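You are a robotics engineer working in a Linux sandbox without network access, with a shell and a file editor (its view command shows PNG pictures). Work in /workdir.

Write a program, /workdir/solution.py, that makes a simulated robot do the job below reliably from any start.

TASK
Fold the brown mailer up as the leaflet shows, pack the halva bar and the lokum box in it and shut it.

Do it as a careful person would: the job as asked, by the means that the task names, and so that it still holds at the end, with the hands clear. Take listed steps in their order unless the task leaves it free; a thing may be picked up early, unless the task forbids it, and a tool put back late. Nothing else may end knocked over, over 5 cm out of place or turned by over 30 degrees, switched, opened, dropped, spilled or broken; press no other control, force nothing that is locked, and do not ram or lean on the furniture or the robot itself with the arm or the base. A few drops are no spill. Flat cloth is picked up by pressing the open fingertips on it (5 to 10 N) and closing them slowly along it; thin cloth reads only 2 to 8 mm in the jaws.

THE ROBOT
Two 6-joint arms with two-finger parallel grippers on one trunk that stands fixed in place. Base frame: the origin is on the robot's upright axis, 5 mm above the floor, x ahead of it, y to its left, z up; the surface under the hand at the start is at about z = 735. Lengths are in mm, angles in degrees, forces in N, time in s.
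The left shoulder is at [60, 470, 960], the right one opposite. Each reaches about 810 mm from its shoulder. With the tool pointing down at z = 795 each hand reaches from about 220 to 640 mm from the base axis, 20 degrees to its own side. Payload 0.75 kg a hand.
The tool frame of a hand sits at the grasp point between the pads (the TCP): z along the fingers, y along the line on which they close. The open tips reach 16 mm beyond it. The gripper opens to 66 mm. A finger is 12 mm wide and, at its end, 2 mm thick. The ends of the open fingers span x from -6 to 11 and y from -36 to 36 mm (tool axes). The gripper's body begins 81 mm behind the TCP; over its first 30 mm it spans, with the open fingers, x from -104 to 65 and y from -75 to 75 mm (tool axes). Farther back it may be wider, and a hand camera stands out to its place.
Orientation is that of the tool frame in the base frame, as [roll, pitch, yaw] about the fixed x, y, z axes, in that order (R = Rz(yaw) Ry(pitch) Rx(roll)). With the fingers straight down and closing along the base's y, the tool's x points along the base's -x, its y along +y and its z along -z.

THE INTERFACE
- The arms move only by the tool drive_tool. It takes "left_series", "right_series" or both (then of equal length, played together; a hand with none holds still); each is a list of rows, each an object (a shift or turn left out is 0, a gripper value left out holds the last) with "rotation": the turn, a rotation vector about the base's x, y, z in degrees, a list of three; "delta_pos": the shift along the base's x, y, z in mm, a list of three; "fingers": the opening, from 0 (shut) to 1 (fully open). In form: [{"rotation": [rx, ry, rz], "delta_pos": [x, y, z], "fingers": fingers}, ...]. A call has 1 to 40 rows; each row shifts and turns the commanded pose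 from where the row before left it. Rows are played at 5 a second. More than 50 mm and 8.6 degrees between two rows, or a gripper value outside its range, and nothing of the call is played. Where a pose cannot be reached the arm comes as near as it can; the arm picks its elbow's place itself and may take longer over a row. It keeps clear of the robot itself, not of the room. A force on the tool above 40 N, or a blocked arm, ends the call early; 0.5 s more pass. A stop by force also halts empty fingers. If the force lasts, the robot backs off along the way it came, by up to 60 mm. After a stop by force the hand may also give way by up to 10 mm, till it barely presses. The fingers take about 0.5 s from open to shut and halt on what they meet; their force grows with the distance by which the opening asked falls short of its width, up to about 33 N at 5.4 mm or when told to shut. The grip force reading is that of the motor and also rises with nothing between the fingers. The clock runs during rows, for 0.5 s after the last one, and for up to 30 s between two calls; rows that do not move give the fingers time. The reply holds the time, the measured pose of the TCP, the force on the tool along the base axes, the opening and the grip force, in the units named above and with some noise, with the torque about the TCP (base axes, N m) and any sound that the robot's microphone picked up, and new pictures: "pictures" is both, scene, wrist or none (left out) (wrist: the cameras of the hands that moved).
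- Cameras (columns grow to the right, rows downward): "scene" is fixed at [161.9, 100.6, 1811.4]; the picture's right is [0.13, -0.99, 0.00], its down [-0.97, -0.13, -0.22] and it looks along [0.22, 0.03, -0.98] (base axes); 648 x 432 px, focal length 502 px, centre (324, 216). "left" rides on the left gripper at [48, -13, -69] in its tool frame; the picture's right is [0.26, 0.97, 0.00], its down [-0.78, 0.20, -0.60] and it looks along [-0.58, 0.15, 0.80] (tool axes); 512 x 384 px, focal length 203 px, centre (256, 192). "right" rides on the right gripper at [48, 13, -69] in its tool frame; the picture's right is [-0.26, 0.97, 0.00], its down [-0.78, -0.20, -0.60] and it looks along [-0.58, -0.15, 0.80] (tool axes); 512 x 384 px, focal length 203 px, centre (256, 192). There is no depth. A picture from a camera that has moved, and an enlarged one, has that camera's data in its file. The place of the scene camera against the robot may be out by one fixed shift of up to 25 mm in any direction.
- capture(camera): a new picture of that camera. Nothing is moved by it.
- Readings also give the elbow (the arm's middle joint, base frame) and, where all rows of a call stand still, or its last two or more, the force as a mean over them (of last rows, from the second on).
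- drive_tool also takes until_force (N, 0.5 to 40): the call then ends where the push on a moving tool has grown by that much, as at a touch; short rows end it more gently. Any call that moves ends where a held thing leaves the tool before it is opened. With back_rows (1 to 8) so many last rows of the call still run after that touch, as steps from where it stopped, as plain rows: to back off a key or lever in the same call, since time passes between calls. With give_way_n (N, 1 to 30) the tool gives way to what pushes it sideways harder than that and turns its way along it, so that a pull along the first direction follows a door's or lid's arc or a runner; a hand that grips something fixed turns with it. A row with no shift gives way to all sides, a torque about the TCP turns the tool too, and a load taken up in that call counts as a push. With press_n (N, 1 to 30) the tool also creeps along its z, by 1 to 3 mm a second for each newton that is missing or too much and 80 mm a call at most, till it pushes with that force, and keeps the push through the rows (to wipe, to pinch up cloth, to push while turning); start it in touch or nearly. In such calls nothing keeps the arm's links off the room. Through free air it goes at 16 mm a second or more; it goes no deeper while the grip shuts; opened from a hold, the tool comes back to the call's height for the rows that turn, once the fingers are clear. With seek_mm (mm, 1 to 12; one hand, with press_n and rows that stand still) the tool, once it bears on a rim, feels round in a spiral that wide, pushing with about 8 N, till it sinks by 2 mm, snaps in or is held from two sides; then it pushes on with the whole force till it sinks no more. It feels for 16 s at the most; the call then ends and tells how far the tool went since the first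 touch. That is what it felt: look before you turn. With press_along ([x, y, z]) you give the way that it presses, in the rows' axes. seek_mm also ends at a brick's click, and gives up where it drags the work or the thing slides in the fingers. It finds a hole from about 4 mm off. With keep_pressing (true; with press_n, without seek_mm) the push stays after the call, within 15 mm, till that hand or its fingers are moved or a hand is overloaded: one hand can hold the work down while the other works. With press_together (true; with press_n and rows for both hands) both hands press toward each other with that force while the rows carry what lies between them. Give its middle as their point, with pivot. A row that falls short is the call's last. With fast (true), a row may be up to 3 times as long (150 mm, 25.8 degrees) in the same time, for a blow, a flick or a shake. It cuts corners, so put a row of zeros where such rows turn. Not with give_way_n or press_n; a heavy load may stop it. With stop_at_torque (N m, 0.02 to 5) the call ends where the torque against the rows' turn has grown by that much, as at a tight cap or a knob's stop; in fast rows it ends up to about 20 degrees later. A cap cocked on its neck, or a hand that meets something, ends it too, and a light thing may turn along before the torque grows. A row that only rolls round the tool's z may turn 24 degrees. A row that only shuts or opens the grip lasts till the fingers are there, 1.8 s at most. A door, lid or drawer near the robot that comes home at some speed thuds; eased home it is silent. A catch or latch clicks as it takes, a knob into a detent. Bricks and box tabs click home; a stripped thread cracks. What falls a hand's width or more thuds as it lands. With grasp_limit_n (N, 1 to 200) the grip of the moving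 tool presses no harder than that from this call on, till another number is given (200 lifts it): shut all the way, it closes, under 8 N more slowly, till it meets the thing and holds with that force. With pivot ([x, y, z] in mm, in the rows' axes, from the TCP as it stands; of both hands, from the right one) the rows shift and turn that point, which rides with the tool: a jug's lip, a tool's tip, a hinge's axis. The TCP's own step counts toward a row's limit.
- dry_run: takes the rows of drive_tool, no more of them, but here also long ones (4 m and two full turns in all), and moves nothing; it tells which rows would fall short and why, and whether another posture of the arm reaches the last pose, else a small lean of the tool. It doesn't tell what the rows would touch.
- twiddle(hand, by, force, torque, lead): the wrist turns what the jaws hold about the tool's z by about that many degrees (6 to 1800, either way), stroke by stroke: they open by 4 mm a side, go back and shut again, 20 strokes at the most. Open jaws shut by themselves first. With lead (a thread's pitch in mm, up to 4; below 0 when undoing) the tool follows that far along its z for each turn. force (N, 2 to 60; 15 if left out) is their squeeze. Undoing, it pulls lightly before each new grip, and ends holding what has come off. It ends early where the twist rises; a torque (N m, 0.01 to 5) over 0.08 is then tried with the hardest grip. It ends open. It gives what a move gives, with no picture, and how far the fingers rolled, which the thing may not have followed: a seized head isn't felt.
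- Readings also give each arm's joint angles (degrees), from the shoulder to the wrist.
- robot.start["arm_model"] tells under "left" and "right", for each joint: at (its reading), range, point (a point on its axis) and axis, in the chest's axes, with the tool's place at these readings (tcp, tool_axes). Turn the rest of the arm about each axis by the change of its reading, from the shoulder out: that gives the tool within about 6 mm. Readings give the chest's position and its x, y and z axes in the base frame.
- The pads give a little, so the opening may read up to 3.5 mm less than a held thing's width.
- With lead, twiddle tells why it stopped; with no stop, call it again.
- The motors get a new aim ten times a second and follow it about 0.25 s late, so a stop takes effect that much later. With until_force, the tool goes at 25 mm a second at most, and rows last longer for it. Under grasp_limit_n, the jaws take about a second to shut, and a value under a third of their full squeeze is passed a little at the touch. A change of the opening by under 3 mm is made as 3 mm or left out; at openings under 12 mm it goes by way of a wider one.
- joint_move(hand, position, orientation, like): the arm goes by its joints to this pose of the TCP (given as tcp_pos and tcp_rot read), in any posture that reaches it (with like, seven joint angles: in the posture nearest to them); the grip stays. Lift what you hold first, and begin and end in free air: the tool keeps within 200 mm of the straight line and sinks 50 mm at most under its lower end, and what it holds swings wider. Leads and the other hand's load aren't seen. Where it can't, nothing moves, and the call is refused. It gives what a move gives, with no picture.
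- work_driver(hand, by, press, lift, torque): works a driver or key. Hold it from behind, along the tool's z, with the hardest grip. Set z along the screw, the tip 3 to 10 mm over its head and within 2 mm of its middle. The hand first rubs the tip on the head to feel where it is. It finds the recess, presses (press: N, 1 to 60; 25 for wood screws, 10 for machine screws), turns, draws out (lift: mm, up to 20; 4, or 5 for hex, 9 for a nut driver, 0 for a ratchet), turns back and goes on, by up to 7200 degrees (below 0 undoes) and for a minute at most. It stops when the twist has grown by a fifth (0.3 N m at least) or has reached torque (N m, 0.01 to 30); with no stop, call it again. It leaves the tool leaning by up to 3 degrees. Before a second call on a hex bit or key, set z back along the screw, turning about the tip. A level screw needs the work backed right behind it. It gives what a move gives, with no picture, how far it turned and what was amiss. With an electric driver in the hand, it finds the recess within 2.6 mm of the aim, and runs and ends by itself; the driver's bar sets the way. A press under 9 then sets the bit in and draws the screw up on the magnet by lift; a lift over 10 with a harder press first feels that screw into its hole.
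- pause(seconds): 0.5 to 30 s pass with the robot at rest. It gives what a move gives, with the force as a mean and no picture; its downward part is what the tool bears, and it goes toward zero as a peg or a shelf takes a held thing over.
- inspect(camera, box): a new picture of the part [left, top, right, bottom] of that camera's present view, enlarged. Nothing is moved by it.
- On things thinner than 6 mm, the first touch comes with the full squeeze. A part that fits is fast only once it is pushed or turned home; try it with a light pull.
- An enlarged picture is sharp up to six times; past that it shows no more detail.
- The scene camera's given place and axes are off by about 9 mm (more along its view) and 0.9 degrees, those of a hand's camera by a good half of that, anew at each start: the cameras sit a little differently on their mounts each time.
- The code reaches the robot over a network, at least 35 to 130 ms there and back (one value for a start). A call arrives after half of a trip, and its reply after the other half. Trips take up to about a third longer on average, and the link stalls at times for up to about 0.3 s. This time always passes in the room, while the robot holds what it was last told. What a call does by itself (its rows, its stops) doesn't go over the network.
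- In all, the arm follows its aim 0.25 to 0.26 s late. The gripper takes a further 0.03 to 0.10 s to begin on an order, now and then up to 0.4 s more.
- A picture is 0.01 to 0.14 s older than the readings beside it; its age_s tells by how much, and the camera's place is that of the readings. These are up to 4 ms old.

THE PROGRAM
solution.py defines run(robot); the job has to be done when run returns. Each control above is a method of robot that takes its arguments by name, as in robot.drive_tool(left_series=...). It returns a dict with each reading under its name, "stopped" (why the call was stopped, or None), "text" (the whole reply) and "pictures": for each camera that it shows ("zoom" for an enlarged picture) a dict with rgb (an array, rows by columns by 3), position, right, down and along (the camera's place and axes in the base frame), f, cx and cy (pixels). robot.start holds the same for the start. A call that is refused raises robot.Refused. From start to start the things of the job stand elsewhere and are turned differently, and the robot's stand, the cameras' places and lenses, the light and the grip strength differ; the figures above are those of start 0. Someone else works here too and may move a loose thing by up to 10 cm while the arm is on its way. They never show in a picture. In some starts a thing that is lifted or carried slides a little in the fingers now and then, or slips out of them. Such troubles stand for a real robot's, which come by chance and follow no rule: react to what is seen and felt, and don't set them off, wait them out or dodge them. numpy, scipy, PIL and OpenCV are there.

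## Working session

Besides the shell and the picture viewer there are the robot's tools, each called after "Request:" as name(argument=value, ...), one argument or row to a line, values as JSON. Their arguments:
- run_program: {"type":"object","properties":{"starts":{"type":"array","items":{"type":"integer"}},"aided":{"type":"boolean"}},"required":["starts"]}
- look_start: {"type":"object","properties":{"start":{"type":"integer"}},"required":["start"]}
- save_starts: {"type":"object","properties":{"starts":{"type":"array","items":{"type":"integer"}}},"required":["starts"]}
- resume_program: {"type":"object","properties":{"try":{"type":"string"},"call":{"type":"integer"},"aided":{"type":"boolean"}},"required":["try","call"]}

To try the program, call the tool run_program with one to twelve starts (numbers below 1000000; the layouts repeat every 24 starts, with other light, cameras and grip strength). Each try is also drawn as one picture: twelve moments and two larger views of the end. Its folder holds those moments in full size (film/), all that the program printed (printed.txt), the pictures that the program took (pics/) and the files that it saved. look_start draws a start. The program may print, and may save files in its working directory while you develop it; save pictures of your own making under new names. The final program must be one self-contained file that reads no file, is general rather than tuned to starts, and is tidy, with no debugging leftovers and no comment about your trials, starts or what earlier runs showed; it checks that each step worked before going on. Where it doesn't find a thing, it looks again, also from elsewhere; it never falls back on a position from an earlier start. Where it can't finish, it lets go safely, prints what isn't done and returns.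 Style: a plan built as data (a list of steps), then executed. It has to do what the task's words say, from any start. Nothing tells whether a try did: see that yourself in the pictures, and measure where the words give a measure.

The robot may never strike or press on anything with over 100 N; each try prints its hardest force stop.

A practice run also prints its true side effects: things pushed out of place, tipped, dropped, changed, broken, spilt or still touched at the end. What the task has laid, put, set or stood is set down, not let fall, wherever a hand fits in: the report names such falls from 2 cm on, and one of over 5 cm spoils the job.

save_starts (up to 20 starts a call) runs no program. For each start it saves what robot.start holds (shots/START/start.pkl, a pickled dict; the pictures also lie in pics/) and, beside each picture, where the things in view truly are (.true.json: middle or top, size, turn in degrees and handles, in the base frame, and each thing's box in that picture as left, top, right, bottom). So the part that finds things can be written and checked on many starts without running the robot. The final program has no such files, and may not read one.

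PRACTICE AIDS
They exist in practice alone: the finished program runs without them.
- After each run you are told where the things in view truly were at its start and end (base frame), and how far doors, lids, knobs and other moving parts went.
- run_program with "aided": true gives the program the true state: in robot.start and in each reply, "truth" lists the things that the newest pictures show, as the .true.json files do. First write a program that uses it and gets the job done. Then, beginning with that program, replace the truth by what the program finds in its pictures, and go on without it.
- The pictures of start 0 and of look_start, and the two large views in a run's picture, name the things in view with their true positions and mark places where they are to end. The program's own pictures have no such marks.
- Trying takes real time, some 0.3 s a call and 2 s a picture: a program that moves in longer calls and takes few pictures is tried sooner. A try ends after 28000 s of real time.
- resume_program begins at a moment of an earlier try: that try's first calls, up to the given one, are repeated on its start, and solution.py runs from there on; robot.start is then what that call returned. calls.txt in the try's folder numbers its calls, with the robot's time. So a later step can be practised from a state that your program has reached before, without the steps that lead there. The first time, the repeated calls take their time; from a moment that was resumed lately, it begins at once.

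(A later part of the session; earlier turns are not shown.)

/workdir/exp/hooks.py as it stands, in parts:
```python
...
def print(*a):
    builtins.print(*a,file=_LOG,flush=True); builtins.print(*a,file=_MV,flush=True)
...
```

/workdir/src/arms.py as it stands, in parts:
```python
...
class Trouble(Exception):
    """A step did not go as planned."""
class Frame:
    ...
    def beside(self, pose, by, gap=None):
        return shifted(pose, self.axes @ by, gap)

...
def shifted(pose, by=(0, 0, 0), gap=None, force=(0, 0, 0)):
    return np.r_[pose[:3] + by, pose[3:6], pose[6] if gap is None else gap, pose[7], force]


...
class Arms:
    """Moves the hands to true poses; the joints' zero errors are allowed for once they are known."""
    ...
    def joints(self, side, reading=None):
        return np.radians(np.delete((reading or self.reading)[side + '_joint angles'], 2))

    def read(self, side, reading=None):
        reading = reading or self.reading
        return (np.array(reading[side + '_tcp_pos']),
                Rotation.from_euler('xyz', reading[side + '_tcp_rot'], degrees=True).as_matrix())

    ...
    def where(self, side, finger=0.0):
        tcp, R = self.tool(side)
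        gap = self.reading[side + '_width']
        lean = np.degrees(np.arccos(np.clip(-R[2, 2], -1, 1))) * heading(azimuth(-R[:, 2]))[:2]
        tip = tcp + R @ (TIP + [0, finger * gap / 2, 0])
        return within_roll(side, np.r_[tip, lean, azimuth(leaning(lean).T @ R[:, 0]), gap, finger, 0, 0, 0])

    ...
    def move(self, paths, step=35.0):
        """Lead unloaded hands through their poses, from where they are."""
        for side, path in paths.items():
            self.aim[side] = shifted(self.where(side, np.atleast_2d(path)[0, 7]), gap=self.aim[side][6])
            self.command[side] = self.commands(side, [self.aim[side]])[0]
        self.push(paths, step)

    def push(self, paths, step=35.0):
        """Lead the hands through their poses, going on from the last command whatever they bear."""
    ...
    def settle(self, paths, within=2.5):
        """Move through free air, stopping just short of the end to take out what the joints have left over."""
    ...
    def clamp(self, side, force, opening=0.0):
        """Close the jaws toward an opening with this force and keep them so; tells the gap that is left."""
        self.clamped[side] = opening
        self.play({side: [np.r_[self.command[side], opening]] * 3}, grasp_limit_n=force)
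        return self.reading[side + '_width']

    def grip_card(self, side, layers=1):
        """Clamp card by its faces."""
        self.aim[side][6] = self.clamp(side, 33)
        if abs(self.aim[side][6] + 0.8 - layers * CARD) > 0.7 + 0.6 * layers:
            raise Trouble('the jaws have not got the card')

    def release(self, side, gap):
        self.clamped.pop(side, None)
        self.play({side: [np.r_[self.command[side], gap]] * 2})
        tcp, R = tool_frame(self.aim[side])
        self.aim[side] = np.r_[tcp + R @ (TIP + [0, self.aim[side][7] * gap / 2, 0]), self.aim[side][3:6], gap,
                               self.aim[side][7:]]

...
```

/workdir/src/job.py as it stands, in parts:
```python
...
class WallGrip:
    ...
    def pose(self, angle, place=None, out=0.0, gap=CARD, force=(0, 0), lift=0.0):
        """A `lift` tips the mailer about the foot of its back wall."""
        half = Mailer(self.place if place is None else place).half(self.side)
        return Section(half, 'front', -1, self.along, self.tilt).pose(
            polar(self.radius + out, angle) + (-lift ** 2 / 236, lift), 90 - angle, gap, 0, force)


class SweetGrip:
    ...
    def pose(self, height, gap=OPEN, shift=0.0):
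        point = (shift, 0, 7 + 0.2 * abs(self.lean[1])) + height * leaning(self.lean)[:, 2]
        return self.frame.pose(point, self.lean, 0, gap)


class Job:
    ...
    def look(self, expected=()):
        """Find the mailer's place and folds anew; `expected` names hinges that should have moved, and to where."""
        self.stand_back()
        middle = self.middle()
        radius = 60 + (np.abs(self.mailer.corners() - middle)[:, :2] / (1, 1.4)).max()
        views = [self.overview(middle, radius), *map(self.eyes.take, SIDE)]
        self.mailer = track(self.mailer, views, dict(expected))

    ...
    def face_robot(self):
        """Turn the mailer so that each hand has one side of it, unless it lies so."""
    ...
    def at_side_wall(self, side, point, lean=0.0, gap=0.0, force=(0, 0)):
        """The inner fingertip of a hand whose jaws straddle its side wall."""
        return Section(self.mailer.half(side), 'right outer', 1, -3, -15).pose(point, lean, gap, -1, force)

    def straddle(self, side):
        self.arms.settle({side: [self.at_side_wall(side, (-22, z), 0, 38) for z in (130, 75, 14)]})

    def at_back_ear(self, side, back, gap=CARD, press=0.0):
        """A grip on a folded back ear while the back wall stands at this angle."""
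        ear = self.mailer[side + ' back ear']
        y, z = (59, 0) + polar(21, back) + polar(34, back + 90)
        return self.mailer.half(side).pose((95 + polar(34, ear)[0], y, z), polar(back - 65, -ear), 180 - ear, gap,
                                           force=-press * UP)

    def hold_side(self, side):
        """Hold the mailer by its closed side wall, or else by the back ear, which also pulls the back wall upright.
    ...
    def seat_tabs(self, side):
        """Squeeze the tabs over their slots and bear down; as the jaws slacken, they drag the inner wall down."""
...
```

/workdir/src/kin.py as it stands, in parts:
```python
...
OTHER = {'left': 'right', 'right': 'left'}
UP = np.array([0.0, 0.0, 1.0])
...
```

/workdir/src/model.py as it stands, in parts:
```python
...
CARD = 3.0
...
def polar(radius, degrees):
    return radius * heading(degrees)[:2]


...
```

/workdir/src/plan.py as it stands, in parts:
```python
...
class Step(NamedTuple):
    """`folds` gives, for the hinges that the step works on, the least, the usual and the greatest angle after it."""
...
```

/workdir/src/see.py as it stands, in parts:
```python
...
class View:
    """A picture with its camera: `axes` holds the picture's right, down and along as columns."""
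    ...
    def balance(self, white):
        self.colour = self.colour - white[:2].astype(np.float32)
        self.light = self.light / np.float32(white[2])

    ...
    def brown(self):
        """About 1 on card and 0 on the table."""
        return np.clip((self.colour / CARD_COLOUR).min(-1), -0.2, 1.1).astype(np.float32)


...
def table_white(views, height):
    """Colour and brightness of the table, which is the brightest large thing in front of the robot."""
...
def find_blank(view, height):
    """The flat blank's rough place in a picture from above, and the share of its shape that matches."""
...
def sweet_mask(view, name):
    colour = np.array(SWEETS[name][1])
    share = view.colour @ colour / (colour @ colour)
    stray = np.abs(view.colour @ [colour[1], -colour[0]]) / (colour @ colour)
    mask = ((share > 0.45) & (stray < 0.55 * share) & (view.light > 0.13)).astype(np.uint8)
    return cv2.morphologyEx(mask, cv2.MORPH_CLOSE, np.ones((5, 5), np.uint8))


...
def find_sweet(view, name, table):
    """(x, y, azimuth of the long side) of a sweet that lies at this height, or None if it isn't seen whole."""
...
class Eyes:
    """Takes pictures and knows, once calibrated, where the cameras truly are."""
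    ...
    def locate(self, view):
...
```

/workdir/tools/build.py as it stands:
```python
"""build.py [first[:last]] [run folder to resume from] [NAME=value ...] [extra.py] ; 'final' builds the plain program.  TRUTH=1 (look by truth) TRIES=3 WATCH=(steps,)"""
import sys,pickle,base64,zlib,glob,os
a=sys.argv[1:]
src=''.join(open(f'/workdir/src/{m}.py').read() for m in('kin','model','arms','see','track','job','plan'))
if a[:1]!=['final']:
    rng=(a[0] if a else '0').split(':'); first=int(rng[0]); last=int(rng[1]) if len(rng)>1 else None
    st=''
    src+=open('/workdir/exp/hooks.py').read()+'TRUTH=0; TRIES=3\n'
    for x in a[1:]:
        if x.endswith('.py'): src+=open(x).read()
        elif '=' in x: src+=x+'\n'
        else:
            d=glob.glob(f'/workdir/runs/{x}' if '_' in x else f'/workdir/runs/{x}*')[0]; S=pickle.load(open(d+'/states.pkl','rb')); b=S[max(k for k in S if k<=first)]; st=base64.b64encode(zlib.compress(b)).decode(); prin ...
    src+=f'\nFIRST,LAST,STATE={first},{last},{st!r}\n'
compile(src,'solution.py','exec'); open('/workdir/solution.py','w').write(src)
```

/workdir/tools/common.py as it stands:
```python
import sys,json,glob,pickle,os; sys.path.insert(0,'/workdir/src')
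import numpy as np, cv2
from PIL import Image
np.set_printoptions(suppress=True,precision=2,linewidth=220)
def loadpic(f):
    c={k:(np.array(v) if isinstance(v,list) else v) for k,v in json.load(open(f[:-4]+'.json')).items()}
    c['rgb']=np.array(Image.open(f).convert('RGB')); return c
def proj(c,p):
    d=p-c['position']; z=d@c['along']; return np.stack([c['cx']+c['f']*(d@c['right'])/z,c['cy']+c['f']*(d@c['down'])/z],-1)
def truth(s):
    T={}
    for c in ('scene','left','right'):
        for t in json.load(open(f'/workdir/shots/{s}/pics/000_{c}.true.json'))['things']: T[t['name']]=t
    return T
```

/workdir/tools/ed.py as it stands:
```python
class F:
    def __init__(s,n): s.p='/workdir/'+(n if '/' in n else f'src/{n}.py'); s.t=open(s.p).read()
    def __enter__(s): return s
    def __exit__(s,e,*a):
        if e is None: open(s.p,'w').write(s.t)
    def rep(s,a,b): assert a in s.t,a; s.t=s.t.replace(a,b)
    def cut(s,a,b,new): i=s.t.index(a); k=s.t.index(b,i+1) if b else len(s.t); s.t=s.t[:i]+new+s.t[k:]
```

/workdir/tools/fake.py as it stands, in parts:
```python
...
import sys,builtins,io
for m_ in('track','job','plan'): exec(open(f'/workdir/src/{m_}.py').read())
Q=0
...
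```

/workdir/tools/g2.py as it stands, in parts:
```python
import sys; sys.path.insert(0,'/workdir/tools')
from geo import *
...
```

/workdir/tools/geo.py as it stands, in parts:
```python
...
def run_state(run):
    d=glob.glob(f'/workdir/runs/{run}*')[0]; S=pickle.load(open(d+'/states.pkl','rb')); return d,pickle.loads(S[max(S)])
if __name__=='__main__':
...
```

```bash
cd /workdir && cat $(ls -d runs/* | tail -1)/moves.txt | cut -c1-130 | head -70
```

```text
== 13 lock the left inner wall (call 297, 665.0 s)
298 r [94.8 33.8 51.6] e[-1.6  0.8  4.8] F[ 6.  -6.6  1.9] w30.2
299  T . [361 -32 748 -91]  front=87 back=65 flap=-3 LfEa=87? LbEa=85 LOu=42? RfEa=86 RbEa=88 ROu=41
       halva bar [466 310 756   0   0]
       lokum box [ 349 -503  756   10    0]
300 r [95.5 38.8 33.9] e[-0.8  1.7  0.5] F[ 3.5 -3.5  2.7] w30.2
301  T . [361 -32 748 -91]  
302 clamp right (33,) 1.7 32.5
303 r [95.4 31.5 25.8] e[-0.9  3.2  0.3] F[-5.5  6.1  9.2] w1.9
304  T . [362 -32 749 -91]  back=84
304
305  T . [362 -32 749 -91]  
305
306  T . [362 -32 749 -91]  
307
308  T . [362 -32 749 -91]  
310  T  [362 -32 749 -91]  
311 l [-224.1   -1.8   64.3] e[0.5 1.2 0.4] F[1.2 0.3 3.9] w0.0
312  T . [362 -32 749 -91]  
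313 l [-222.9   -2.9   50.8] e[0.3 0.1 0.8] F[-0.1  1.7  3.3] w0.0
314  T . [362 -32 749 -91]  
315 l [-148.5   -4.3   87.6] e[-0.3 -1.3 -2.4] F[-7.2 -4.5  0.3] w14.6
316  T . [361 -32 749 -91]  LOu=69 LTo=3 LIn=2
317 l [-70.1  -4.9  89.6] e[-1.9 -1.9 -3.4] F[-9.5 -5.5  3.6] w58.1
318  T . [360 -33 750 -90] tilt1 LfEa=90 LbEa=90 LOu=90 LTo=38 LIn=13
319 r [95.9 26.4 21.2] e[-0.5  1.6 -1. ] F[-4.2  6.7 12. ] w1.7
320  T . [360 -34 750 -90] tilt1 LWi=-5 RbEa=90
321 l [-55.2  -2.4  66.3] e[-3.   0.6 -2.7] F[-8.3 -2.6  4.1] w54.9
322  T . [360 -34 748 -90]  LWi=-3 LTo=66 LIn=24
323 l [-56.4  -3.2  25.7] e[-0.2 -0.2  0.7] F[-6.6 -3.6  3.9] w45.4
324  T . [360 -34 748 -90]  LIn=74
325 l [-71.4  -4.6  12.1] e[ 0.8 -1.6  0.1] F[0.3 0.1 3.7] w27.7
326  T . [360 -34 748 -90]  LIn=95
327 clamp left (33,) 8.2 33.2
328 l [-87.6  -4.   13.6] e[ 1.6 -1.  -3.4] F[13.   6.7 -8.2] w8.2
329  T . [360 -36 750 -90] tilt1 back=91 LIn=114
330 l [-90.2  -6.6  10.2] e[-1.  -3.6 -4.8] F[ 3.7  1.9 15.7] w8.2
331  T . [358 -33 748 -90]  
333 l [-89.   -8.3  24.7] e[-0.8 -5.3 -3.3] F[ 0.7 -1.5 -5.7] w13.3
334  T . [357 -30 751 -91] tilt2 LTo=62 LIn=112 RbEa=88
335 clamp left (33,) 8.2 33.2
336 l [-92.6  -5.   21.8] e[-3.4 -2.  -0.2] F[-4.  -2.3  3.7] w8.2
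337  T . [359 -31 749 -91] tilt1 LTo=66 LIn=114
338 l [-92.8  -4.5  19.7] e[-3.6 -1.5 -0.3] F[-5.8 -2.6 26.5] w8.2
339  T . [359 -31 748 -91]  
341 l [-89.2  -7.2  24.3] e[-1.  -4.2 -3.7] F[ 3.2  0.4 -5.6] w13.3
342  T . [359 -29 751 -92] tilt1 LTo=62 ROu=38
343 clamp left (33,) 8.2 33.1
344 l [-93.   -5.   21.9] e[-3.8 -2.  -0.1] F[-1. -1.  3.] w8.2
345  T . [360 -30 749 -92] tilt1 LTo=64 LIn=116
346 l [-93.3  -4.7  20.2] e[-4.1 -1.7  0.2] F[-1.2 -0.4 27.5] w8.2
347  T . [360 -31 748 -92]  
349 l [-89.6  -7.4  23.2] e[-1.4 -4.4 -4.8] F[6.  2.2 0.3] w13.7
350  T . [359 -29 751 -92] tilt1 front=85 LTo=61 LIn=113 ROu=36
352 l [-82.1  -5.1  29.7] e[ 1.1 -2.1 -0.3] F[ 6.3  2.8 -4.7] w23.9
353  T . [359 -29 750 -92] tilt1 LOu=89 LTo=56 LIn=106 ROu=34
354 r [93.7 22.1 21.2] e[-2.7 -2.6 -1. ] F[-3.2  1.8  0.3] w1.7
355  T . [360 -29 750 -92] tilt1 
357 l [-85.  -34.1 141. ] e[-1.8 -1.1 -4. ] F[ 0.8  1.7 -5.6] w24.5 r [ 99.1  -4.3 130.3] e[ 2.7  0.9 -6.9] F[-0.1  0.5 -5.7] w29.
358  T . [324   7 811 -95] tilt32 LTo=50 LIn=101
359 l [-253.8  -31.7  188.3] e[0.1 0.4 4.8] F[ 3.3  6.9 -1.1] w64.2 r [256.  -26.3 185.7] e[-0.  -1.   2.2] F[-0.5  2.2 -0.2] w65.
360  T . [314 -13 804 -76] tilt70 LfEa=87 LbEa=85 LWi=1 LOu=52 LTo=37 LIn=68
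360
361  T . [314 -13 804 -76] tilt70 
362
363  T . [314 -13 804 -76] tilt70 
365  T  [314 -13 804 -76] tilt70 
FAILED 13 lock the left inner wall
end 365 730.5
```

```bash
cd /workdir && grep -h -A1 "== 13" runs/084_*/out.txt | grep " T " | cut -c1-90; PYTHONPATH=tools python3 - <<'EOF'
from ed import F
with F('job') as f:
    f.cut("    def at_back_ear(self","    def seat_tabs(",'''    def hold_side(self, side):
        """Hold the mailer by its closed side wall, or else by the back ear, which also pulls the back wall upright.

        Gives the hand's pose as a function of how much farther it is to pull.
        """
        arms, half, back = self.arms, self.mailer.half(side), self.mailer['back']
        ear = self.mailer[side + ' back ear']
        if self.mailer[side + ' outer'] > 75:
            self.straddle(side)
            arms.grip_card(side, 3)
            arms.aim[side] = self.at_side_wall(side, (-8, 14), 0, 9)
            arms.push({side: shifted(arms.aim[side], force=-10 * UP)})
            return lambda farther: arms.aim[side]

        def at_ear(angle, gap=CARD, press=0.0):
            y, z = (59, 0) + polar(21, angle) + polar(34, angle + 90)
            return half.pose((95 + polar(34, ear)[0], y, z), polar(angle - 65, -ear), 180 - ear, gap, force=-press * UP)

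        start = at_ear(back, 30)
        arms.settle({side: [half.beside(start, (0, -40, 130)), half.beside(start, (0, -15, 50)), start]})
        arms.grip_card(side)
        arms.push({side: [at_ear((back + 82) / 2, press=5), at_ear(82, press=11)]}, 12)
        return lambda farther: at_ear(82 + np.clip(farther, -4, 9), press=7)

    def close_side_wall(self, side):
        """Roll a side wall over the ears, squeeze it shut and drag its tabs down into their slots.

        Its top fits only with the back wall just short of upright: else it lands on the ear or on that wall's corner.
        """
        self.face_robot()
        arms, holder = self.arms, OTHER[side]
        pulled = self.hold_side(holder)
        self.look({'back': max(self.mailer['back'], 83)})
        at, back = functools.partial(self.at_side_wall, side), self.mailer['back']
        if self.mailer[side + ' top'] + self.mailer[side + ' inner'] < 40:
            arms.settle({side: [at((135, 150), 15), at((125, 50), 15)]})
            arms.push({side: [at((88, 66), 15), at((50, 90), 15, 15, (-1, 0))]}, 10)
            arms.push({side: [at((4, 100), 20, 35, (-1, 0)), at((-30, 93), 22, 58, (-2, -1))]}, 10)
        else:
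            arms.settle({side: [at((45, 140), 38, 62), at((14, 72), 38, 62)]})
            arms.push({side: at((-30, 78), 28, 58, (-1, -1))}, 10)
        for paths in ({holder: pulled(87.5 - back)},
                      {side: at((-46, 69), 18, 54, (-1, -2))},
                      {side: [at((-48, 45), 8, 52, (0, -2)), at((-42, 25), 3, 45, (0, -2))]},
                      {side: [at((-33, 16), 0, 36, (0, -2)), at((-26, 12), 0, 28, (0, -1))]}):
            arms.push(paths, 10)
        if arms.clamp(side, 33) < 12:
            arms.push({holder: pulled(85 - back)})
        self.seat_tabs(side)
        arms.push({holder: shifted(arms.aim[holder])})
        arms.release(holder, 30)
        arms.push({holder: self.mailer.half(holder).beside(arms.aim[holder], (0, -30, 115))})

''')
    f.rep("""        arms.release(side, 24)
        arms.push({side: at((-15, 30), 0, 24)})
""","""        arms.release(side, 24)
        arms.push({side: [at((-15, 30), 0, 24), self.mailer.half(side).beside(at((-24, 30), 0, 44), (0, -30, 115))]})
""")
    f.rep("""                arms.push({side: self.mailer.half(side).beside(arms.aim[side], (0, -30, 115))})
""","")
EOF
python3 tools/build.py 13:16 084_start12 TRUTH=1 TRIES=2 "WATCH=(13,14)"
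```

```text
303  T  [364 -33 749 -91]  front=87 back=83
265  T  [352 -41 738 -91]  front=86 back=89 ROu=32
325  T  [353 -36 751 -91]  front=87 back=81
285  T  [358 -39 737 -91]  back=83
323  T  [355 -32 745 -90]  front=86 back=84
266  T  [359 -38 744 -91]  front=86 back=83
252  T  [365 -38 732 -91]  back=83
257  T  [361 -38 735 -91]  front=87 back=81
resume 084_start12 call 296
```

Request:
resume_program(
  try="084_start12",
  call=296,
  aided=true,
)

```text
start 12: the program ran to its end; ended at 823 s after 150 calls; force stops 0; side effects: none; picture: runs/089_start12/film.png
truly, at the start (base frame, mm): brown mailer middle [337.0, -137.0, 748.0], turned -96.0 degrees; halva bar middle [476.0, 238.0, 756.0], turned 90.0 degrees; brown mailer inside top [341.0, -138.0, 750.0], turned -96.0 degrees; lokum box middle [354.0, -462.0, 756.0], turned 130.0 degrees; brown mailer left wall top middle [354.0, 25.0, 748.0], turned to 0.0 degrees (shut 90.0, open 0.0); brown mailer left outer wall middle [350.0, -9.0, 748.0], turned to -0.0 degrees (shut 90.0, open 0.0); brown mailer left inner wall middle [357.0, 58.0, 748.0], turned to 0.0 degrees (shut 90.0, open 0.0); brown mailer right back ear middle [412.0, -267.0, 748.0], turned to 0.0 degrees (shut 90.0, open 0.0); brown mailer left front ear middle [262.0, -8.0, 748.0], turned to -0.0 degrees (shut 90.0, open 0.0); brown mailer right wall top middle [320.0, -299.0, 748.0], turned to 0.0 degrees (shut 90.0, open 0.0); brown mailer left back ear middle [437.0, -26.0, 748.0], turned to 0.0 degrees (shut 90.0, open 0.0); brown mailer right outer wall middle [324.0, -266.0, 748.0], turned to -0.0 degrees (shut 90.0, open 0.0); brown mailer right inner wall middle [317.0, -332.0, 748.0], turned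 to 0.0 degrees (shut 90.0, open 0.0); brown mailer right lid wing middle [503.0, -265.0, 748.0], turned to 0.0 degrees (shut 90.0, open 0.0); brown mailer right front ear middle [237.0, -249.0, 748.0], turned to -0.0 degrees (shut 90.0, open 0.0); brown mailer back wall middle [426.0, -146.0, 748.0], turned to -0.0 degrees (shut 90.0, open 0.0)
truly, at the end (base frame, mm): brown mailer middle [353.0, -34.0, 748.0], turned -93.0 degrees; halva bar middle [466.0, 310.0, 756.0], turned 0.0 degrees; brown mailer inside top [357.0, -34.0, 750.0], turned -93.0 degrees; lokum box middle [349.0, -503.0, 756.0], turned 10.0 degrees; brown mailer right lid wing middle [406.0, -147.0, 868.0], turned to 0.6 degrees (shut 90.0, open 0.0); brown mailer left lid wing middle [420.0, 72.0, 868.0], turned to 0.6 degrees (shut 90.0, open 0.0); brown mailer left wall top middle [359.0, 61.0, 810.0], turned to 90.3 degrees (shut 90.0, open 0.0); brown mailer right wall top middle [348.0, -129.0, 810.0], turned to 84.1 degrees (shut 90.0, open 0.0); brown mailer left outer wall middle [359.0, 65.0, 779.0], turned to 89.5 degrees (shut 90.0, open 0.0); brown mailer left inner wall middle [359.0, 57.0, 779.0], turned to 89.1 degrees (shut 90.0, open 0.0); brown mailer right outer wall middle [347.0, -132.0, 779.0], turned to 89.6 degrees (shut 90.0, open 0.0); brown mailer right inner wall middle [348.0, -125.0, 780.0], turned to 95.2 degrees (shut 90.0, open 0.0); brown mailer right front ear middle [315.0, -127.0, 778.0], turned to 89.5 degrees (shut 90.0, open 0.0); brown mailer tuck flap middle [415.0, -38.0, 951.0], turned to -2.5 degrees (shut 90.0, open 0.0); brown mailer lid middle [413.0, -37.0, 867.0], turned to 0.1 degrees (shut 90.0, open 0.0); brown mailer front wall middle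 [294.0, -30.0, 779.0], turned to 89.4 degrees (shut 90.0, open 0.0)
truly, parts that move: brown mailer left wall top turns from 90 (shut) to 0 (open) degrees: 0 at the start, 0 to 99.3 on the way, 90.3 at the end; brown mailer left outer wall turns from 90 (shut) to 0 (open) degrees: -0 at the start, -0 to 90.4 on the way, 89.5 at the end; brown mailer left inner wall turns from 90 (shut) to 0 (open) degrees: 0 at the start, 0 to 111.5 on the way, 89.1 at the end; brown mailer right back ear turns from 90 (shut) to 0 (open) degrees: 0 at the start, 0 to 90.6 on the way, 89.5 at the end; brown mailer left front ear turns from 90 (shut) to 0 (open) degrees: -0 at the start, -0 to 90.1 on the way, 89.5 at the end; brown mailer right wall top turns from 90 (shut) to 0 (open) degrees: 0 at the start, 0 to 99.3 on the way, 84.1 at the end; brown mailer left back ear turns from 90 (shut) to 0 (open) degrees: 0 at the start, 0 to 90.4 on the way, 89.5 at the end; brown mailer right outer wall turns from 90 (shut) to 0 (open) degrees: -0 at the start, -0 to 90.4 on the way, 89.6 at the end
```

```bash
cd /workdir && cat $(ls -d runs/* | tail -1)/moves.txt | grep -E "=|clamp|!|FAIL|:" | cut -c1-130 | head -70
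```

```text
== 13 lock the left inner wall (call 297, 665.0 s)
299  T . [361 -32 748 -91]  front=87 back=65 flap=-3 LfEa=87? LbEa=85 LOu=42? RfEa=86 RbEa=88 ROu=41
304 clamp right (33,) 1.9 33.0
306  T . [362 -34 749 -91]  back=82
318  T . [361 -34 749 -91]  LOu=69 LTo=3 LIn=2
320  T . [360 -35 749 -90]  LfEa=90 LbEa=90 LOu=90 LTo=36 LIn=13 RbEa=90
324  T . [359 -35 748 -90]  LTo=78 LIn=12
326  T . [359 -35 748 -90]  LTo=99 LIn=36
328  T . [359 -37 748 -90]  LIn=59
329 clamp left (33,) 20.3 25.9
330 clamp left (33,) 8.4 26.2
332  T . [358 -36 749 -90] tilt1 back=90 LTo=69 LIn=111
337  T . [355 -28 749 -91]  LIn=110 RbEa=87
338 clamp left (33,) 8.2 33.6
340  T . [357 -32 749 -92]  LIn=111
345  T . [357 -28 749 -93] tilt1 LIn=108
346 clamp left (33,) 8.4 33.1
348  T . [359 -32 749 -92]  LIn=112
353  T . [358 -28 749 -93] tilt1 LIn=108 ROu=38
== 14 lock the right inner wall (call 368, 732.3 s)
373 clamp left (33,) 8.2 32.9
375  T . [357 -31 749 -93]  LIn=110
388  T . [358 -28 748 -93]  LTo=71 ROu=56 RTo=14 RIn=10
390  T . [358 -28 749 -93]  RfEa=90 RbEa=90 ROu=90 RTo=28 RIn=15
394  T . [358 -28 748 -93]  RTo=69
396  T . [358 -28 748 -93]  RTo=99 RIn=36
398  T . [358 -28 748 -93]  RIn=59
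399 clamp right (33,) 23.8 32.9
400 clamp right (33,) 23.4 33.1
402  T . [359 -28 748 -93]  LIn=108 RTo=69 RIn=111
407  T . [355 -34 752 -93] tilt2 LTo=75 LIn=105 RTo=75 RIn=104
408 clamp right (33,) 8.4 33.2
410  T . [356 -34 751 -93] tilt2 RTo=77
412  T . [356 -34 748 -93]  RTo=78 RIn=102
   ! 413 heard: click, click
415  T . [355 -34 750 -93] tilt1 RTo=80 RIn=99
416 clamp right (33,) 8.4 32.4
423  T . [355 -35 751 -93] tilt2 LTo=78 LIn=102
== 15 press the side walls home (call 438, 802.6 s)
   ! 441 heard: click, click
446  T  [353 -34 748 -93]  LTo=90 LIn=89 RTo=84 RIn=95
```

```bash
cd /workdir && cat > exp/p2.py <<'EOF'
def seat_tabs(self, side):
    arms, at = self.arms, functools.partial(self.at_side_wall, side)
    for height in (17, 30):
        arms.clamp(side, 33)
        arms.push({side: at((-9, height), 0, 11, (0, 1))}, 6)
        arms.push({side: at((-9, height - 2), 0, 11, (0, -15))}, 4)
        for lean in (-5,-9):
            arms.push({side: at((-9, height - 3), lean, 11-lean*(62-height)/57, (0, -20))}, 4)
        arms.release(side, 21)
        arms.push({side: at((-13, 33), 0, 21)})
    arms.push({side: [at((-15, 34), 0, 24), self.mailer.half(side).beside(at((-24, 30), 0, 44), (0, -30, 115))]})
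Job.seat_tabs=seat_tabs
EOF
python3 tools/build.py 13:15 084_start12 TRUTH=1 TRIES=1 "WATCH=(13,14)" exp/p2.py
```

```text
resume 084_start12 call 296
```

Request:
resume_program(
  try="084_start12",
  call=296,
  aided=true,
)

```text
start 12: the program ran to its end; ended at 790 s after 138 calls; force stops 0; side effects: none; picture: runs/090_start12/film.png
truly, at the start (base frame, mm): brown mailer middle [337.0, -137.0, 748.0], turned -96.0 degrees; halva bar middle [476.0, 238.0, 756.0], turned 90.0 degrees; brown mailer inside top [341.0, -138.0, 750.0], turned -96.0 degrees; lokum box middle [354.0, -462.0, 756.0], turned 130.0 degrees; brown mailer left wall top middle [354.0, 25.0, 748.0], turned to 0.0 degrees (shut 90.0, open 0.0); brown mailer left outer wall middle [350.0, -9.0, 748.0], turned to -0.0 degrees (shut 90.0, open 0.0); brown mailer left inner wall middle [357.0, 58.0, 748.0], turned to 0.0 degrees (shut 90.0, open 0.0); brown mailer right back ear middle [412.0, -267.0, 748.0], turned to 0.0 degrees (shut 90.0, open 0.0); brown mailer left front ear middle [262.0, -8.0, 748.0], turned to -0.0 degrees (shut 90.0, open 0.0); brown mailer right wall top middle [320.0, -299.0, 748.0], turned to 0.0 degrees (shut 90.0, open 0.0); brown mailer left back ear middle [437.0, -26.0, 748.0], turned to 0.0 degrees (shut 90.0, open 0.0); brown mailer right outer wall middle [324.0, -266.0, 748.0], turned to -0.0 degrees (shut 90.0, open 0.0); brown mailer right inner wall middle [317.0, -332.0, 748.0], turned to 0.0 degrees (shut 90.0, open 0.0); brown mailer right lid wing middle [503.0, -265.0, 748.0], turned to 0.0 degrees (shut 90.0, open 0.0); brown mailer right front ear middle [237.0, -249.0, 748.0], turned to -0.0 degrees (shut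 90.0, open 0.0); brown mailer back wall middle [426.0, -146.0, 748.0], turned to -0.0 degrees (shut 90.0, open 0.0)
truly, at the end (base frame, mm): brown mailer middle [355.0, -33.0, 748.0], turned -93.0 degrees; halva bar middle [466.0, 310.0, 756.0], turned 0.0 degrees; brown mailer inside top [359.0, -34.0, 750.0], turned -93.0 degrees; lokum box middle [349.0, -503.0, 756.0], turned 10.0 degrees; brown mailer left lid wing middle [421.0, 73.0, 868.0], turned to 0.6 degrees (shut 90.0, open 0.0); brown mailer left wall top middle [361.0, 62.0, 810.0], turned to 86.1 degrees (shut 90.0, open 0.0); brown mailer right lid wing middle [408.0, -146.0, 868.0], turned to 0.6 degrees (shut 90.0, open 0.0); brown mailer left outer wall middle [361.0, 65.0, 779.0], turned to 89.6 degrees (shut 90.0, open 0.0); brown mailer left front ear middle [328.0, 63.0, 778.0], turned to 89.5 degrees (shut 90.0, open 0.0); brown mailer left inner wall middle [361.0, 58.0, 780.0], turned to 93.2 degrees (shut 90.0, open 0.0); brown mailer right wall top middle [350.0, -128.0, 810.0], turned to 84.2 degrees (shut 90.0, open 0.0); brown mailer tuck flap middle [416.0, -37.0, 951.0], turned to -2.5 degrees (shut 90.0, open 0.0); brown mailer right outer wall middle [350.0, -132.0, 779.0], turned to 89.6 degrees (shut 90.0, open 0.0); brown mailer right inner wall middle [350.0, -125.0, 780.0], turned to 95.1 degrees (shut 90.0, open 0.0); brown mailer right front ear middle [317.0, -126.0, 778.0], turned to 89.5 degrees (shut 90.0, open 0.0); brown mailer lid middle [415.0, -37.0, 867.0], turned to 0.2 degrees (shut 90.0, open 0.0)
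truly, parts that move: brown mailer left wall top turns from 90 (shut) to 0 (open) degrees: 0 at the start, 0 to 99.3 on the way, 86.1 at the end; brown mailer left outer wall turns from 90 (shut) to 0 (open) degrees: -0 at the start, -0 to 90.4 on the way, 89.6 at the end; brown mailer left inner wall turns from 90 (shut) to 0 (open) degrees: 0 at the start, 0 to 109.7 on the way, 93.2 at the end; brown mailer right back ear turns from 90 (shut) to 0 (open) degrees: 0 at the start, 0 to 90 on the way, 89.5 at the end; brown mailer left front ear turns from 90 (shut) to 0 (open) degrees: -0 at the start, -0 to 90.1 on the way, 89.5 at the end; brown mailer right wall top turns from 90 (shut) to 0 (open) degrees: 0 at the start, 0 to 99.6 on the way, 84.2 at the end; brown mailer left back ear turns from 90 (shut) to 0 (open) degrees: 0 at the start, 0 to 90.4 on the way, 89.5 at the end; brown mailer right outer wall turns from 90 (shut) to 0 (open) degrees: -0 at the start, -0 to 90.4 on the way, 89.6 at the end
FAILED 14 lock the right inner wall
```

```bash
cd /workdir && cat $(ls -d runs/* | tail -1)/moves.txt | awk '/clamp.* [12][0-9]\.[0-9] /{p=1} /==/{p=0} p||/=/' | grep -vE "T \. .*\] +(tilt. )?$|^[0-9]+$" | cut -c1-110 | head -70
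```

```text
== 13 lock the left inner wall (call 297, 665.0 s)
299  T . [361 -32 748 -91]  front=87 back=65 flap=-3 LfEa=87? LbEa=85 LOu=42? RfEa=86 RbEa=88 ROu=41
304  T . [363 -31 749 -91]  back=83
316  T . [363 -32 749 -91]  LOu=69 LTo=3 LIn=2
318  T . [361 -33 750 -90] tilt1 LfEa=90 LbEa=90 LOu=90 LTo=38 LIn=13
320  T . [361 -33 750 -90] tilt1 RbEa=89
322  T . [361 -33 748 -90]  LTo=78
324  T . [361 -33 748 -90]  LTo=99 LIn=39
326  T . [361 -34 748 -90]  LIn=60
327 clamp left (33,) 22.4 28.8
328 clamp left (33,) 22.2 28.3
329 l [-89.2  -3.2  16.8] e[ 0.  -0.2 -0.2] F[10.8  5.1 -6.2] w8.4
330  T . [361 -33 749 -91]  back=89 LTo=70 LIn=110
331 l [-89.5  -3.2  16.1] e[-0.3 -0.2  1.1] F[ 4.7  2.  14.5] w8.4
333 l [-89.5  -3.1  15.4] e[-0.3 -0.1  1.4] F[-3.8 -0.7 20.9] w8.7
334  T . [361 -33 748 -91]  LTo=76 LIn=104
   ! 335 heard: click, click
335 l [-89.4  -3.3  14.8] e[-0.2 -0.3  0.8] F[-6.7 -1.8 20.8] w9.7
336  T . [361 -33 748 -91]  LTo=80 LIn=100
338 l [-83.9  -4.5  31.7] e[ 1.3 -1.5 -1.3] F[ 9.   4.9 -3.7] w20.5
339  T . [358 -31 749 -90]  LIn=98
340 clamp left (33,) 8.4 33.0
341 l [-90.7  -4.3  31.2] e[-1.5 -1.3  1.2] F[-2.2 -1.6  2.9] w8.4
342  T . [358 -32 749 -90]  LTo=82
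343 l [-90.5  -3.7  30.2] e[-1.3 -0.7  2.2] F[-7.5 -5.4 23.3] w8.4
345 l [-90.7  -3.5  29.7] e[-1.5 -0.5  2.7] F[-7.3 -3.9 24. ] w8.7
347 l [-90.6  -3.5  29. ] e[-1.4 -0.5  2. ] F[-7.2 -4.2 23.4] w9.7
348  T . [358 -32 748 -91]  LTo=85 LIn=96
350 l [-83.9  -4.2  31.4] e[ 1.3 -1.2 -1.6] F[ 8.6  5.6 -5. ] w20.7
351  T . [359 -29 749 -92]  LIn=94 RbEa=87
352 l [-75.5 -34.  141.9] e[-1.3 -1.  -3.1] F[ 0.4  0.9 -5.1] w44.5
354 r [96.1 20.4 21.7] e[-1.3 -3.9 -1.3] F[ 1.2 -0.5  0.3] w1.7
357 r [ 98.8  -7.8 131.7] e[ 1.4 -2.1 -6.2] F[ 0.7  0.  -6.5] w29.8
359 l [-252.8  -32.2  185.8] e[1.  1.  2.3] F[ 3.9  6.5 -1.3] w64.4 r [256.2 -26.  185. ] e[0.1 0.3 1.5] F[-2.
365  T  [361 -30 748 -92]  
== 14 lock the right inner wall (call 365, 726.3 s)
385  T . [361 -30 749 -92]  ROu=70 RTo=3 RIn=2
387  T . [361 -30 750 -92] tilt1 RfEa=90 RbEa=90 ROu=90 RTo=35 RIn=14
391  T . [361 -30 748 -92]  RTo=71
393  T . [361 -30 748 -92]  RTo=100 RIn=34
395  T . [361 -29 748 -92]  RIn=59
396 clamp right (33,) 24.1 33.4
397 clamp right (33,) 23.8 32.8
398 r [88.5 -1.8 16. ] e[-0.7  1.2 -1. ] F[-10.1   4.5  -5.7] w8.2
399  T . [362 -28 749 -92]  RTo=71 RIn=109
400 r [88.6 -1.7 16. ] e[-0.6  1.3  1. ] F[-6.7  3.8 13.6] w8.2
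402 r [88.5 -1.5 15.2] e[-0.7  1.5  1.2] F[ 3.6 -0.3 18.9] w8.6
403  T . [362 -28 748 -92]  RTo=76 RIn=104
   ! 404 heard: click, click
404 r [88.4 -1.4 14.6] e[-0.8  1.6  0.6] F[ 4.4 -1.3 16.7] w9.5
405  T . [362 -28 748 -92]  RTo=80 RIn=100
407 r [86.1 -3.2 27.7] e[ 0.9 -0.2 -5.3] F[-8.1  4.  -4.9] w20.5
408  T . [359 -30 749 -93]  front=89 LTo=87 RIn=98
409 clamp right (33,) 8.4 33.0
410 r [90.9 -3.4 28.3] e[ 1.7 -0.4 -1.7] F[ 0.3 -2.3  1.2] w8.4
412 r [91.3 -3.3 26.5] e[ 2.1 -0.3 -1.5] F[-1.  -0.2 16.7] w8.4
414 r [91.2 -3.2 25.9] e[ 2.  -0.2 -1.1] F[ 4.4 -2.9 19. ] w8.7
415  T . [359 -31 748 -93]  RTo=83
416 r [91.2 -3.3 25.3] e[ 2.  -0.3 -1.7] F[ 6.  -2.8 16.9] w9.7
417  T . [359 -31 748 -93]  RIn=96
   ! 418 right hand out of reach, approached as far as the arm can: row 1 (row 1: the arm can't take that pose
lock the right inner wall: an arm could not reach its pose
419 l [-95.1  -5.3  11.5] e[0. 0. 0.] F[ 0.8  0.4 11.9] w8.2
422 r [96.4 -3.8 26. ] e[0. 0. 0.] F[ 4.6 -1.3 -0.4] w20.7
424 l [-103.6  -34.3   94.5] e[-4.8 -0.5 -5.2] F[-0.3  0.7 -5. ] w28.1
426 r [ 95.4 -39.7  97.3] e[ 13.9 -11.2 -24.4] F[ 1.1  0.4 -5.9] w20.7
428 l [-223.1  -34.9  186.4] e[ 3.  -0.2  2.9] F[ 4.2  6.2 -1.4] w64.2 r [282.9 -17.4 186. ] e[-0.8  1.6  2.5]
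434  T  [355 -33 748 -93]  
FAILED 14 lock the right inner wall
end 434 789.2
```

```bash
cd /workdir && PYTHONPATH=tools python3 - <<'EOF'
from ed import F
with F('job') as f:
    f.rep("""        if arms.clamp(side, 33) < 12:
            arms.push({holder: pulled(85 - back)})
""","""        if arms.clamp(side, 33) < 12:
            arms.push({holder: pulled(84 - back)})
""")
    f.cut("    def seat_tabs(","    # ------------------------------------------------------------ the lid",'''    def seat_tabs(self, side):
        """With the wall squeezed shut, rock the jaws inward: that shears the inner wall down till its tabs click."""
        arms, at, clicks = self.arms, functools.partial(self.at_side_wall, side), self.arms.clicks
        for count, height in enumerate((17, 30, 17, 30)):
            if count:
                arms.clamp(side, 33)
            arms.push({side: at((-9, height), 0, 11, (0, 1))}, 6)
            if arms.reading[side + '_width'] < 12:
                arms.push({side: [at((-9, height - 2), 0, 11, (0, -15)),
                                  at((-9, height - 3), -10, 22 - height / 6, (0, -20))]}, 2)
                arms.push({side: shifted(arms.aim[side], force=-12 * UP)})
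            arms.release(side, 21)
            arms.push({side: at((-13, 50 - height), 0, 21)})
            if count and arms.clicks >= clicks + 2:
                break
        arms.push({side: [at((-24, 33), 0, 44), self.mailer.half(side).beside(at((-24, 33), 0, 44), (0, -30, 112))]})

''')
    f.rep("""                pose = arms.where(side)
                arms.aim[side][6] = pose[6]
                arms.move({side: pose})
""","""                pose = arms.where(side, arms.aim[side][7])
                arms.push({side: pose})
""")
with F('plan') as f:
    f.cut("    Step('press the side walls home'","    Step('pack the halva","")
with F('arms') as f:
    f.cut("            stop = self.reading['stopped']","                for side in rows:\n                    self.aim[side] = self.where","""            stop = self.reading['stopped'] or ''.join(re.findall('.*out of reach.*', self.reading['text']))
            if stop:
                for side in rows:
                    self.command[side] = self.joints(side)
                brushed = re.search(r'row (\\d+) \\((\\w+) hand\\): the held thing left', stop)
                nearly = re.search(r'row (\\d+): .* short by [0-4]\\.\\d mm and [0-5]\\.\\d degree', stop)
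                if nearly or (brushed and brushed[2] not in self.clamped):
                    done = owners[min(int((nearly or brushed)[1]), len(owners)) - 1]
                    continue
""")
    f.rep("raise Trouble(stop or 'an arm could not reach its pose')","raise Trouble(stop)")
EOF
grep -h "out of reach" runs/08*/out.txt | cut -c1-220 | head -3; cut -c1-150 runs/084_start2/out.txt | head -20; cut -c1-150 runs/084_start20/out.txt; cat tools/mont.py; ls runs/084_start2/pics | head -60 | tr '\n' ' '
```

```text
   ! 385 right hand out of reach, approached as far as the arm can: row 12 (row 12: the arm would meet the robot's body; short by 17.0 mm and 3.0 degrees)
   ! 405 right hand out of reach, approached as far as the arm can: row 12 (row 12: the arm would meet the robot's body; short by 21.0 mm and 3.0 degrees)
   ! 422 right hand out of reach, approached as far as the arm can: row 11 (row 11: the arm would meet the robot's body; short by 21.0 mm and 3.0 degrees)
== 0 find the mailer (call 1, 0.0 s)
37  T  [323 -53 751 -84]  
       halva bar [522 353 759 127   0]
       lokum box [ 292 -372  759  141    0]
off [ 3.1 -1.7  1.2  0.2]
== 1 make room beside the halva bar (call 37, 64.7 s)
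68  T  [323 -53 751 -84]  
       halva bar [529 369 759 135   0]
== 2 make room beside the lokum box (call 68, 123.1 s)
make room beside the lokum box: the lokum box is nowhere to be seen
92  T  [323 -53 751 -84]  
make room beside the lokum box: the lokum box is nowhere to be seen
116  T  [323 -53 751 -84]  
make room beside the lokum box: the lokum box is nowhere to be seen
140  T  [323 -53 751 -84]  
156  T  [323 -53 751 -84]  
== 3 turn the blank sideways (call 156, 262.9 s)
163  T  [343  39 751 -37]  
171  T  [346  62 751 -20]  
175  T  [346  62 751 -20]  
== 0 find the mailer (call 1, 0.0 s)
find the mailer: the pictures of the mailer do not agree
43  T  [ 313   22  738 -127]  
       halva bar [425 334 746 -53   0]
       lokum box [ 284 -313  746  -42    0]
off [ 27. -22.  -1.  37.]
find the mailer: the pictures of the mailer do not agree
85  T  [ 313   22  738 -127]  
FAILED 0 find the mailer
end 85 160.4
import sys
from PIL import Image, ImageDraw
def mont(files, out, cols=3, scale=1.0, labels=None):
    ims=[Image.open(f).convert('RGB') for f in files]
    w=max(i.width for i in ims); h=max(i.height for i in ims)
    w2=int(w*scale);h2=int(h*scale)
    rows=(len(ims)+cols-1)//cols
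    M=Image.new('RGB',(w2*cols,h2*rows))
    for k,i in enumerate(ims):
        i=i.resize((int(i.width*scale),int(i.height*scale)),Image.LANCZOS)
        ImageDraw.Draw(i).text((3,3),labels[k] if labels else '/'.join(files[k].split('/')[-3:]),fill=(255,255,0))
        M.paste(i,((k%cols)*w2,(k//cols)*h2))
    M.save(out)
if __name__=='__main__':
    mont(sys.argv[4:],sys.argv[1],int(sys.argv[2]),float(sys.argv[3]))
000_left.json 000_left.png 000_right.json 000_right.png 000_scene.json 000_scene.png 001_scene.json 001_scene.png 008_zoom.json 008_zoom.png 011_left.json 011_left.png 013_left.json 013_left.png 016_left.json 016_left.png 018_left.json 018_left.png 021_left.json 021_left.png 023_left.json 023_left.png 027_right.json 027_right.png 030_right.json 030_right.png 032_right.json 032_right.png 035_right.json 035_right.png 038_right.json 038_right.png 040_right.json 040_right.png 044_zoom.json 044_zoom.png 046_left.json 046_left.png 047_right.json 047_right.png 048_scene.json 048_scene.png 052_left.json 052_left.png 055_left.json 055_left.png 057_left.json 057_left.png 060_left.json 060_left.png 063_left.json 063_left.png 067_left.json 067_left.png 070_left.json 070_left.png 080_left.json 080_left.png 084_zoom.json 084_zoom.png 
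```

```bash
cd /workdir && F=$(ls runs/084_start2/pics/*.png | awk -F/ '$4>"087"' | head -5); python3 tools/mont.py view/a.png 3 0.7 $F $(ls runs/084_start20/pics/*zoom.png | head -1)
```

```text
(no output)
```

View /workdir/view/a.png

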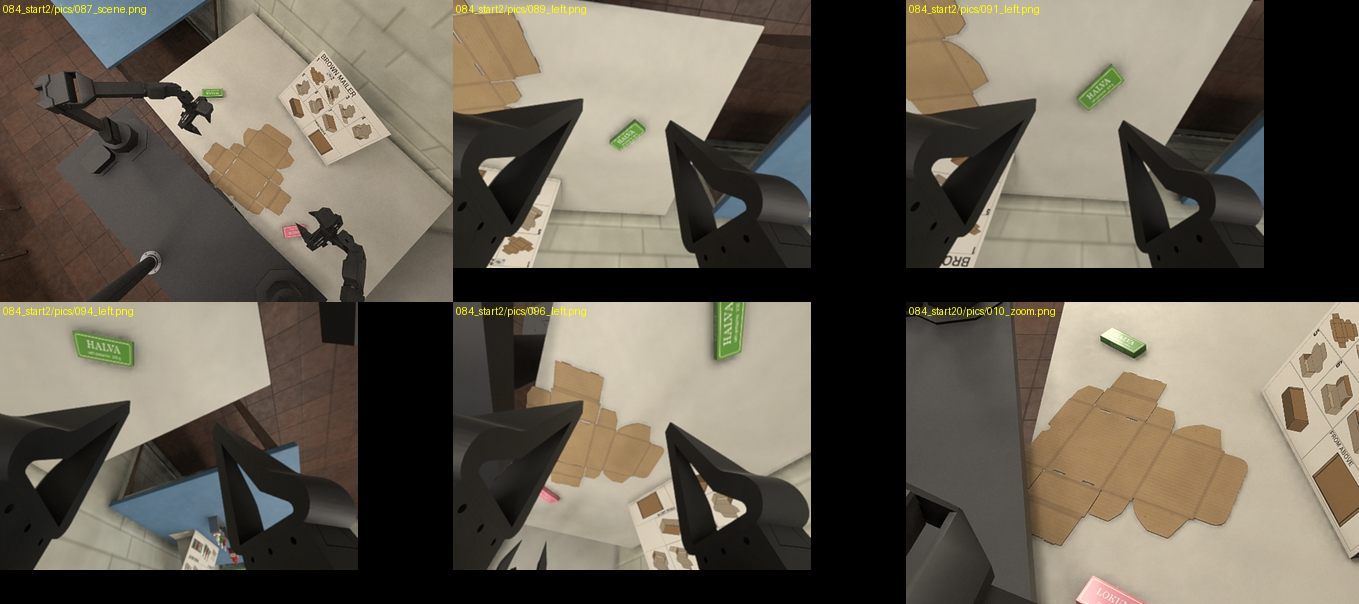

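```bash
cd /workdir && cat > tools/off.py <<'EOF'
"""offline access to recorded runs: R=Rec('084_start2'); R.view(k) ; R.looks"""
import sys; sys.path.insert(0,'/workdir/tools')
from common import *
for m_ in('kin','model','arms','see','track','job','plan'): exec(compile(open(f'/workdir/src/{m_}.py').read(),f'/workdir/src/{m_}.py','exec'))
class Rec:
    def __init__(s,run):
        s.d=f'/workdir/runs/{run}'; s.name=run; s.rec=pickle.load(open(s.d+'/rec.pkl','rb')); s.looks=s.rec['looks']; s.pics=s.rec['pics']
        s.files=[None]+sorted((f for f in glob.glob(s.d+'/pics/*.png') if not os.path.basename(f).startswith('000_')),key=lambda f:int(os.path.basename(f).split('_')[0]))
    def view(s,k,raw=False):
        p=s.pics[k]; v=View(p['name'],loadpic(s.files[k]),p['joints']); v.file=s.files[k]
        if not raw: v.position,v.axes=p['position'],p['axes']; v.balance(s.rec['white'][v.name])
        return v
    def eyes(s):
        class Rb:
            start={**s.pics[3]['joints']}
            capture=staticmethod(lambda camera:{'pictures':{'scene':loadpic(s.files[1])}})
        return Eyes(Rb,Arms(Rb))
def show(ims,out='/workdir/view/a.png',cols=3,h=300):
    ims=[np.repeat((np.clip(i,0,1)*255).astype(np.uint8)[...,None],3,2) if i.ndim==2 else i for i in ims]
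    ims=[cv2.resize(i,(int(h*i.shape[1]/i.shape[0]),h),interpolation=cv2.INTER_AREA) for i in ims]; w=max(i.shape[1] for i in ims)
    M=np.zeros((h*((len(ims)+cols-1)//cols),w*min(cols,len(ims)),3),np.uint8)
    for k,i in enumerate(ims): M[k//cols*h:k//cols*h+h,k%cols*w:k%cols*w+i.shape[1]]=i
    Image.fromarray(M).save(out)
EOF
cd tools && python3 - <<'EOF'
from off import *
R=Rec('084_start2'); ks=[k for k,p in R.pics.items() if p['step']==2 and p['name']=='right'][:4]
V=[R.view(k) for k in ks]
print([find_sweet(v,'lokum box',750.7) for v in V])
ims=[v.rgb for v in V]+[sweet_mask(v,'lokum box')*1. for v in V]
R=Rec('084_start20'); E=R.eyes(); V=[E.locate(R.view(k,1)) for k in range(2,15)]
for n in E.error:
    same=[v for v in V if v.name==n]; w=table_white(same,737); print(n,w)
    for v in same: v.balance(w)
m,s=find_blank(V[0],737); print(m.place,s)
ims+=[V[0].brown(),V[1].rgb,V[1].brown(),V[8].brown()]
show(ims,cols=4,h=230)
EOF
```

```text
[None, None, None, None]
scene [  0.05   0.12 204.54]
left [  0.01   0.09 218.94]
right [  0.2    0.34 201.6 ]
[ 296.   40.  737. -126.] 0.857345700263977
```

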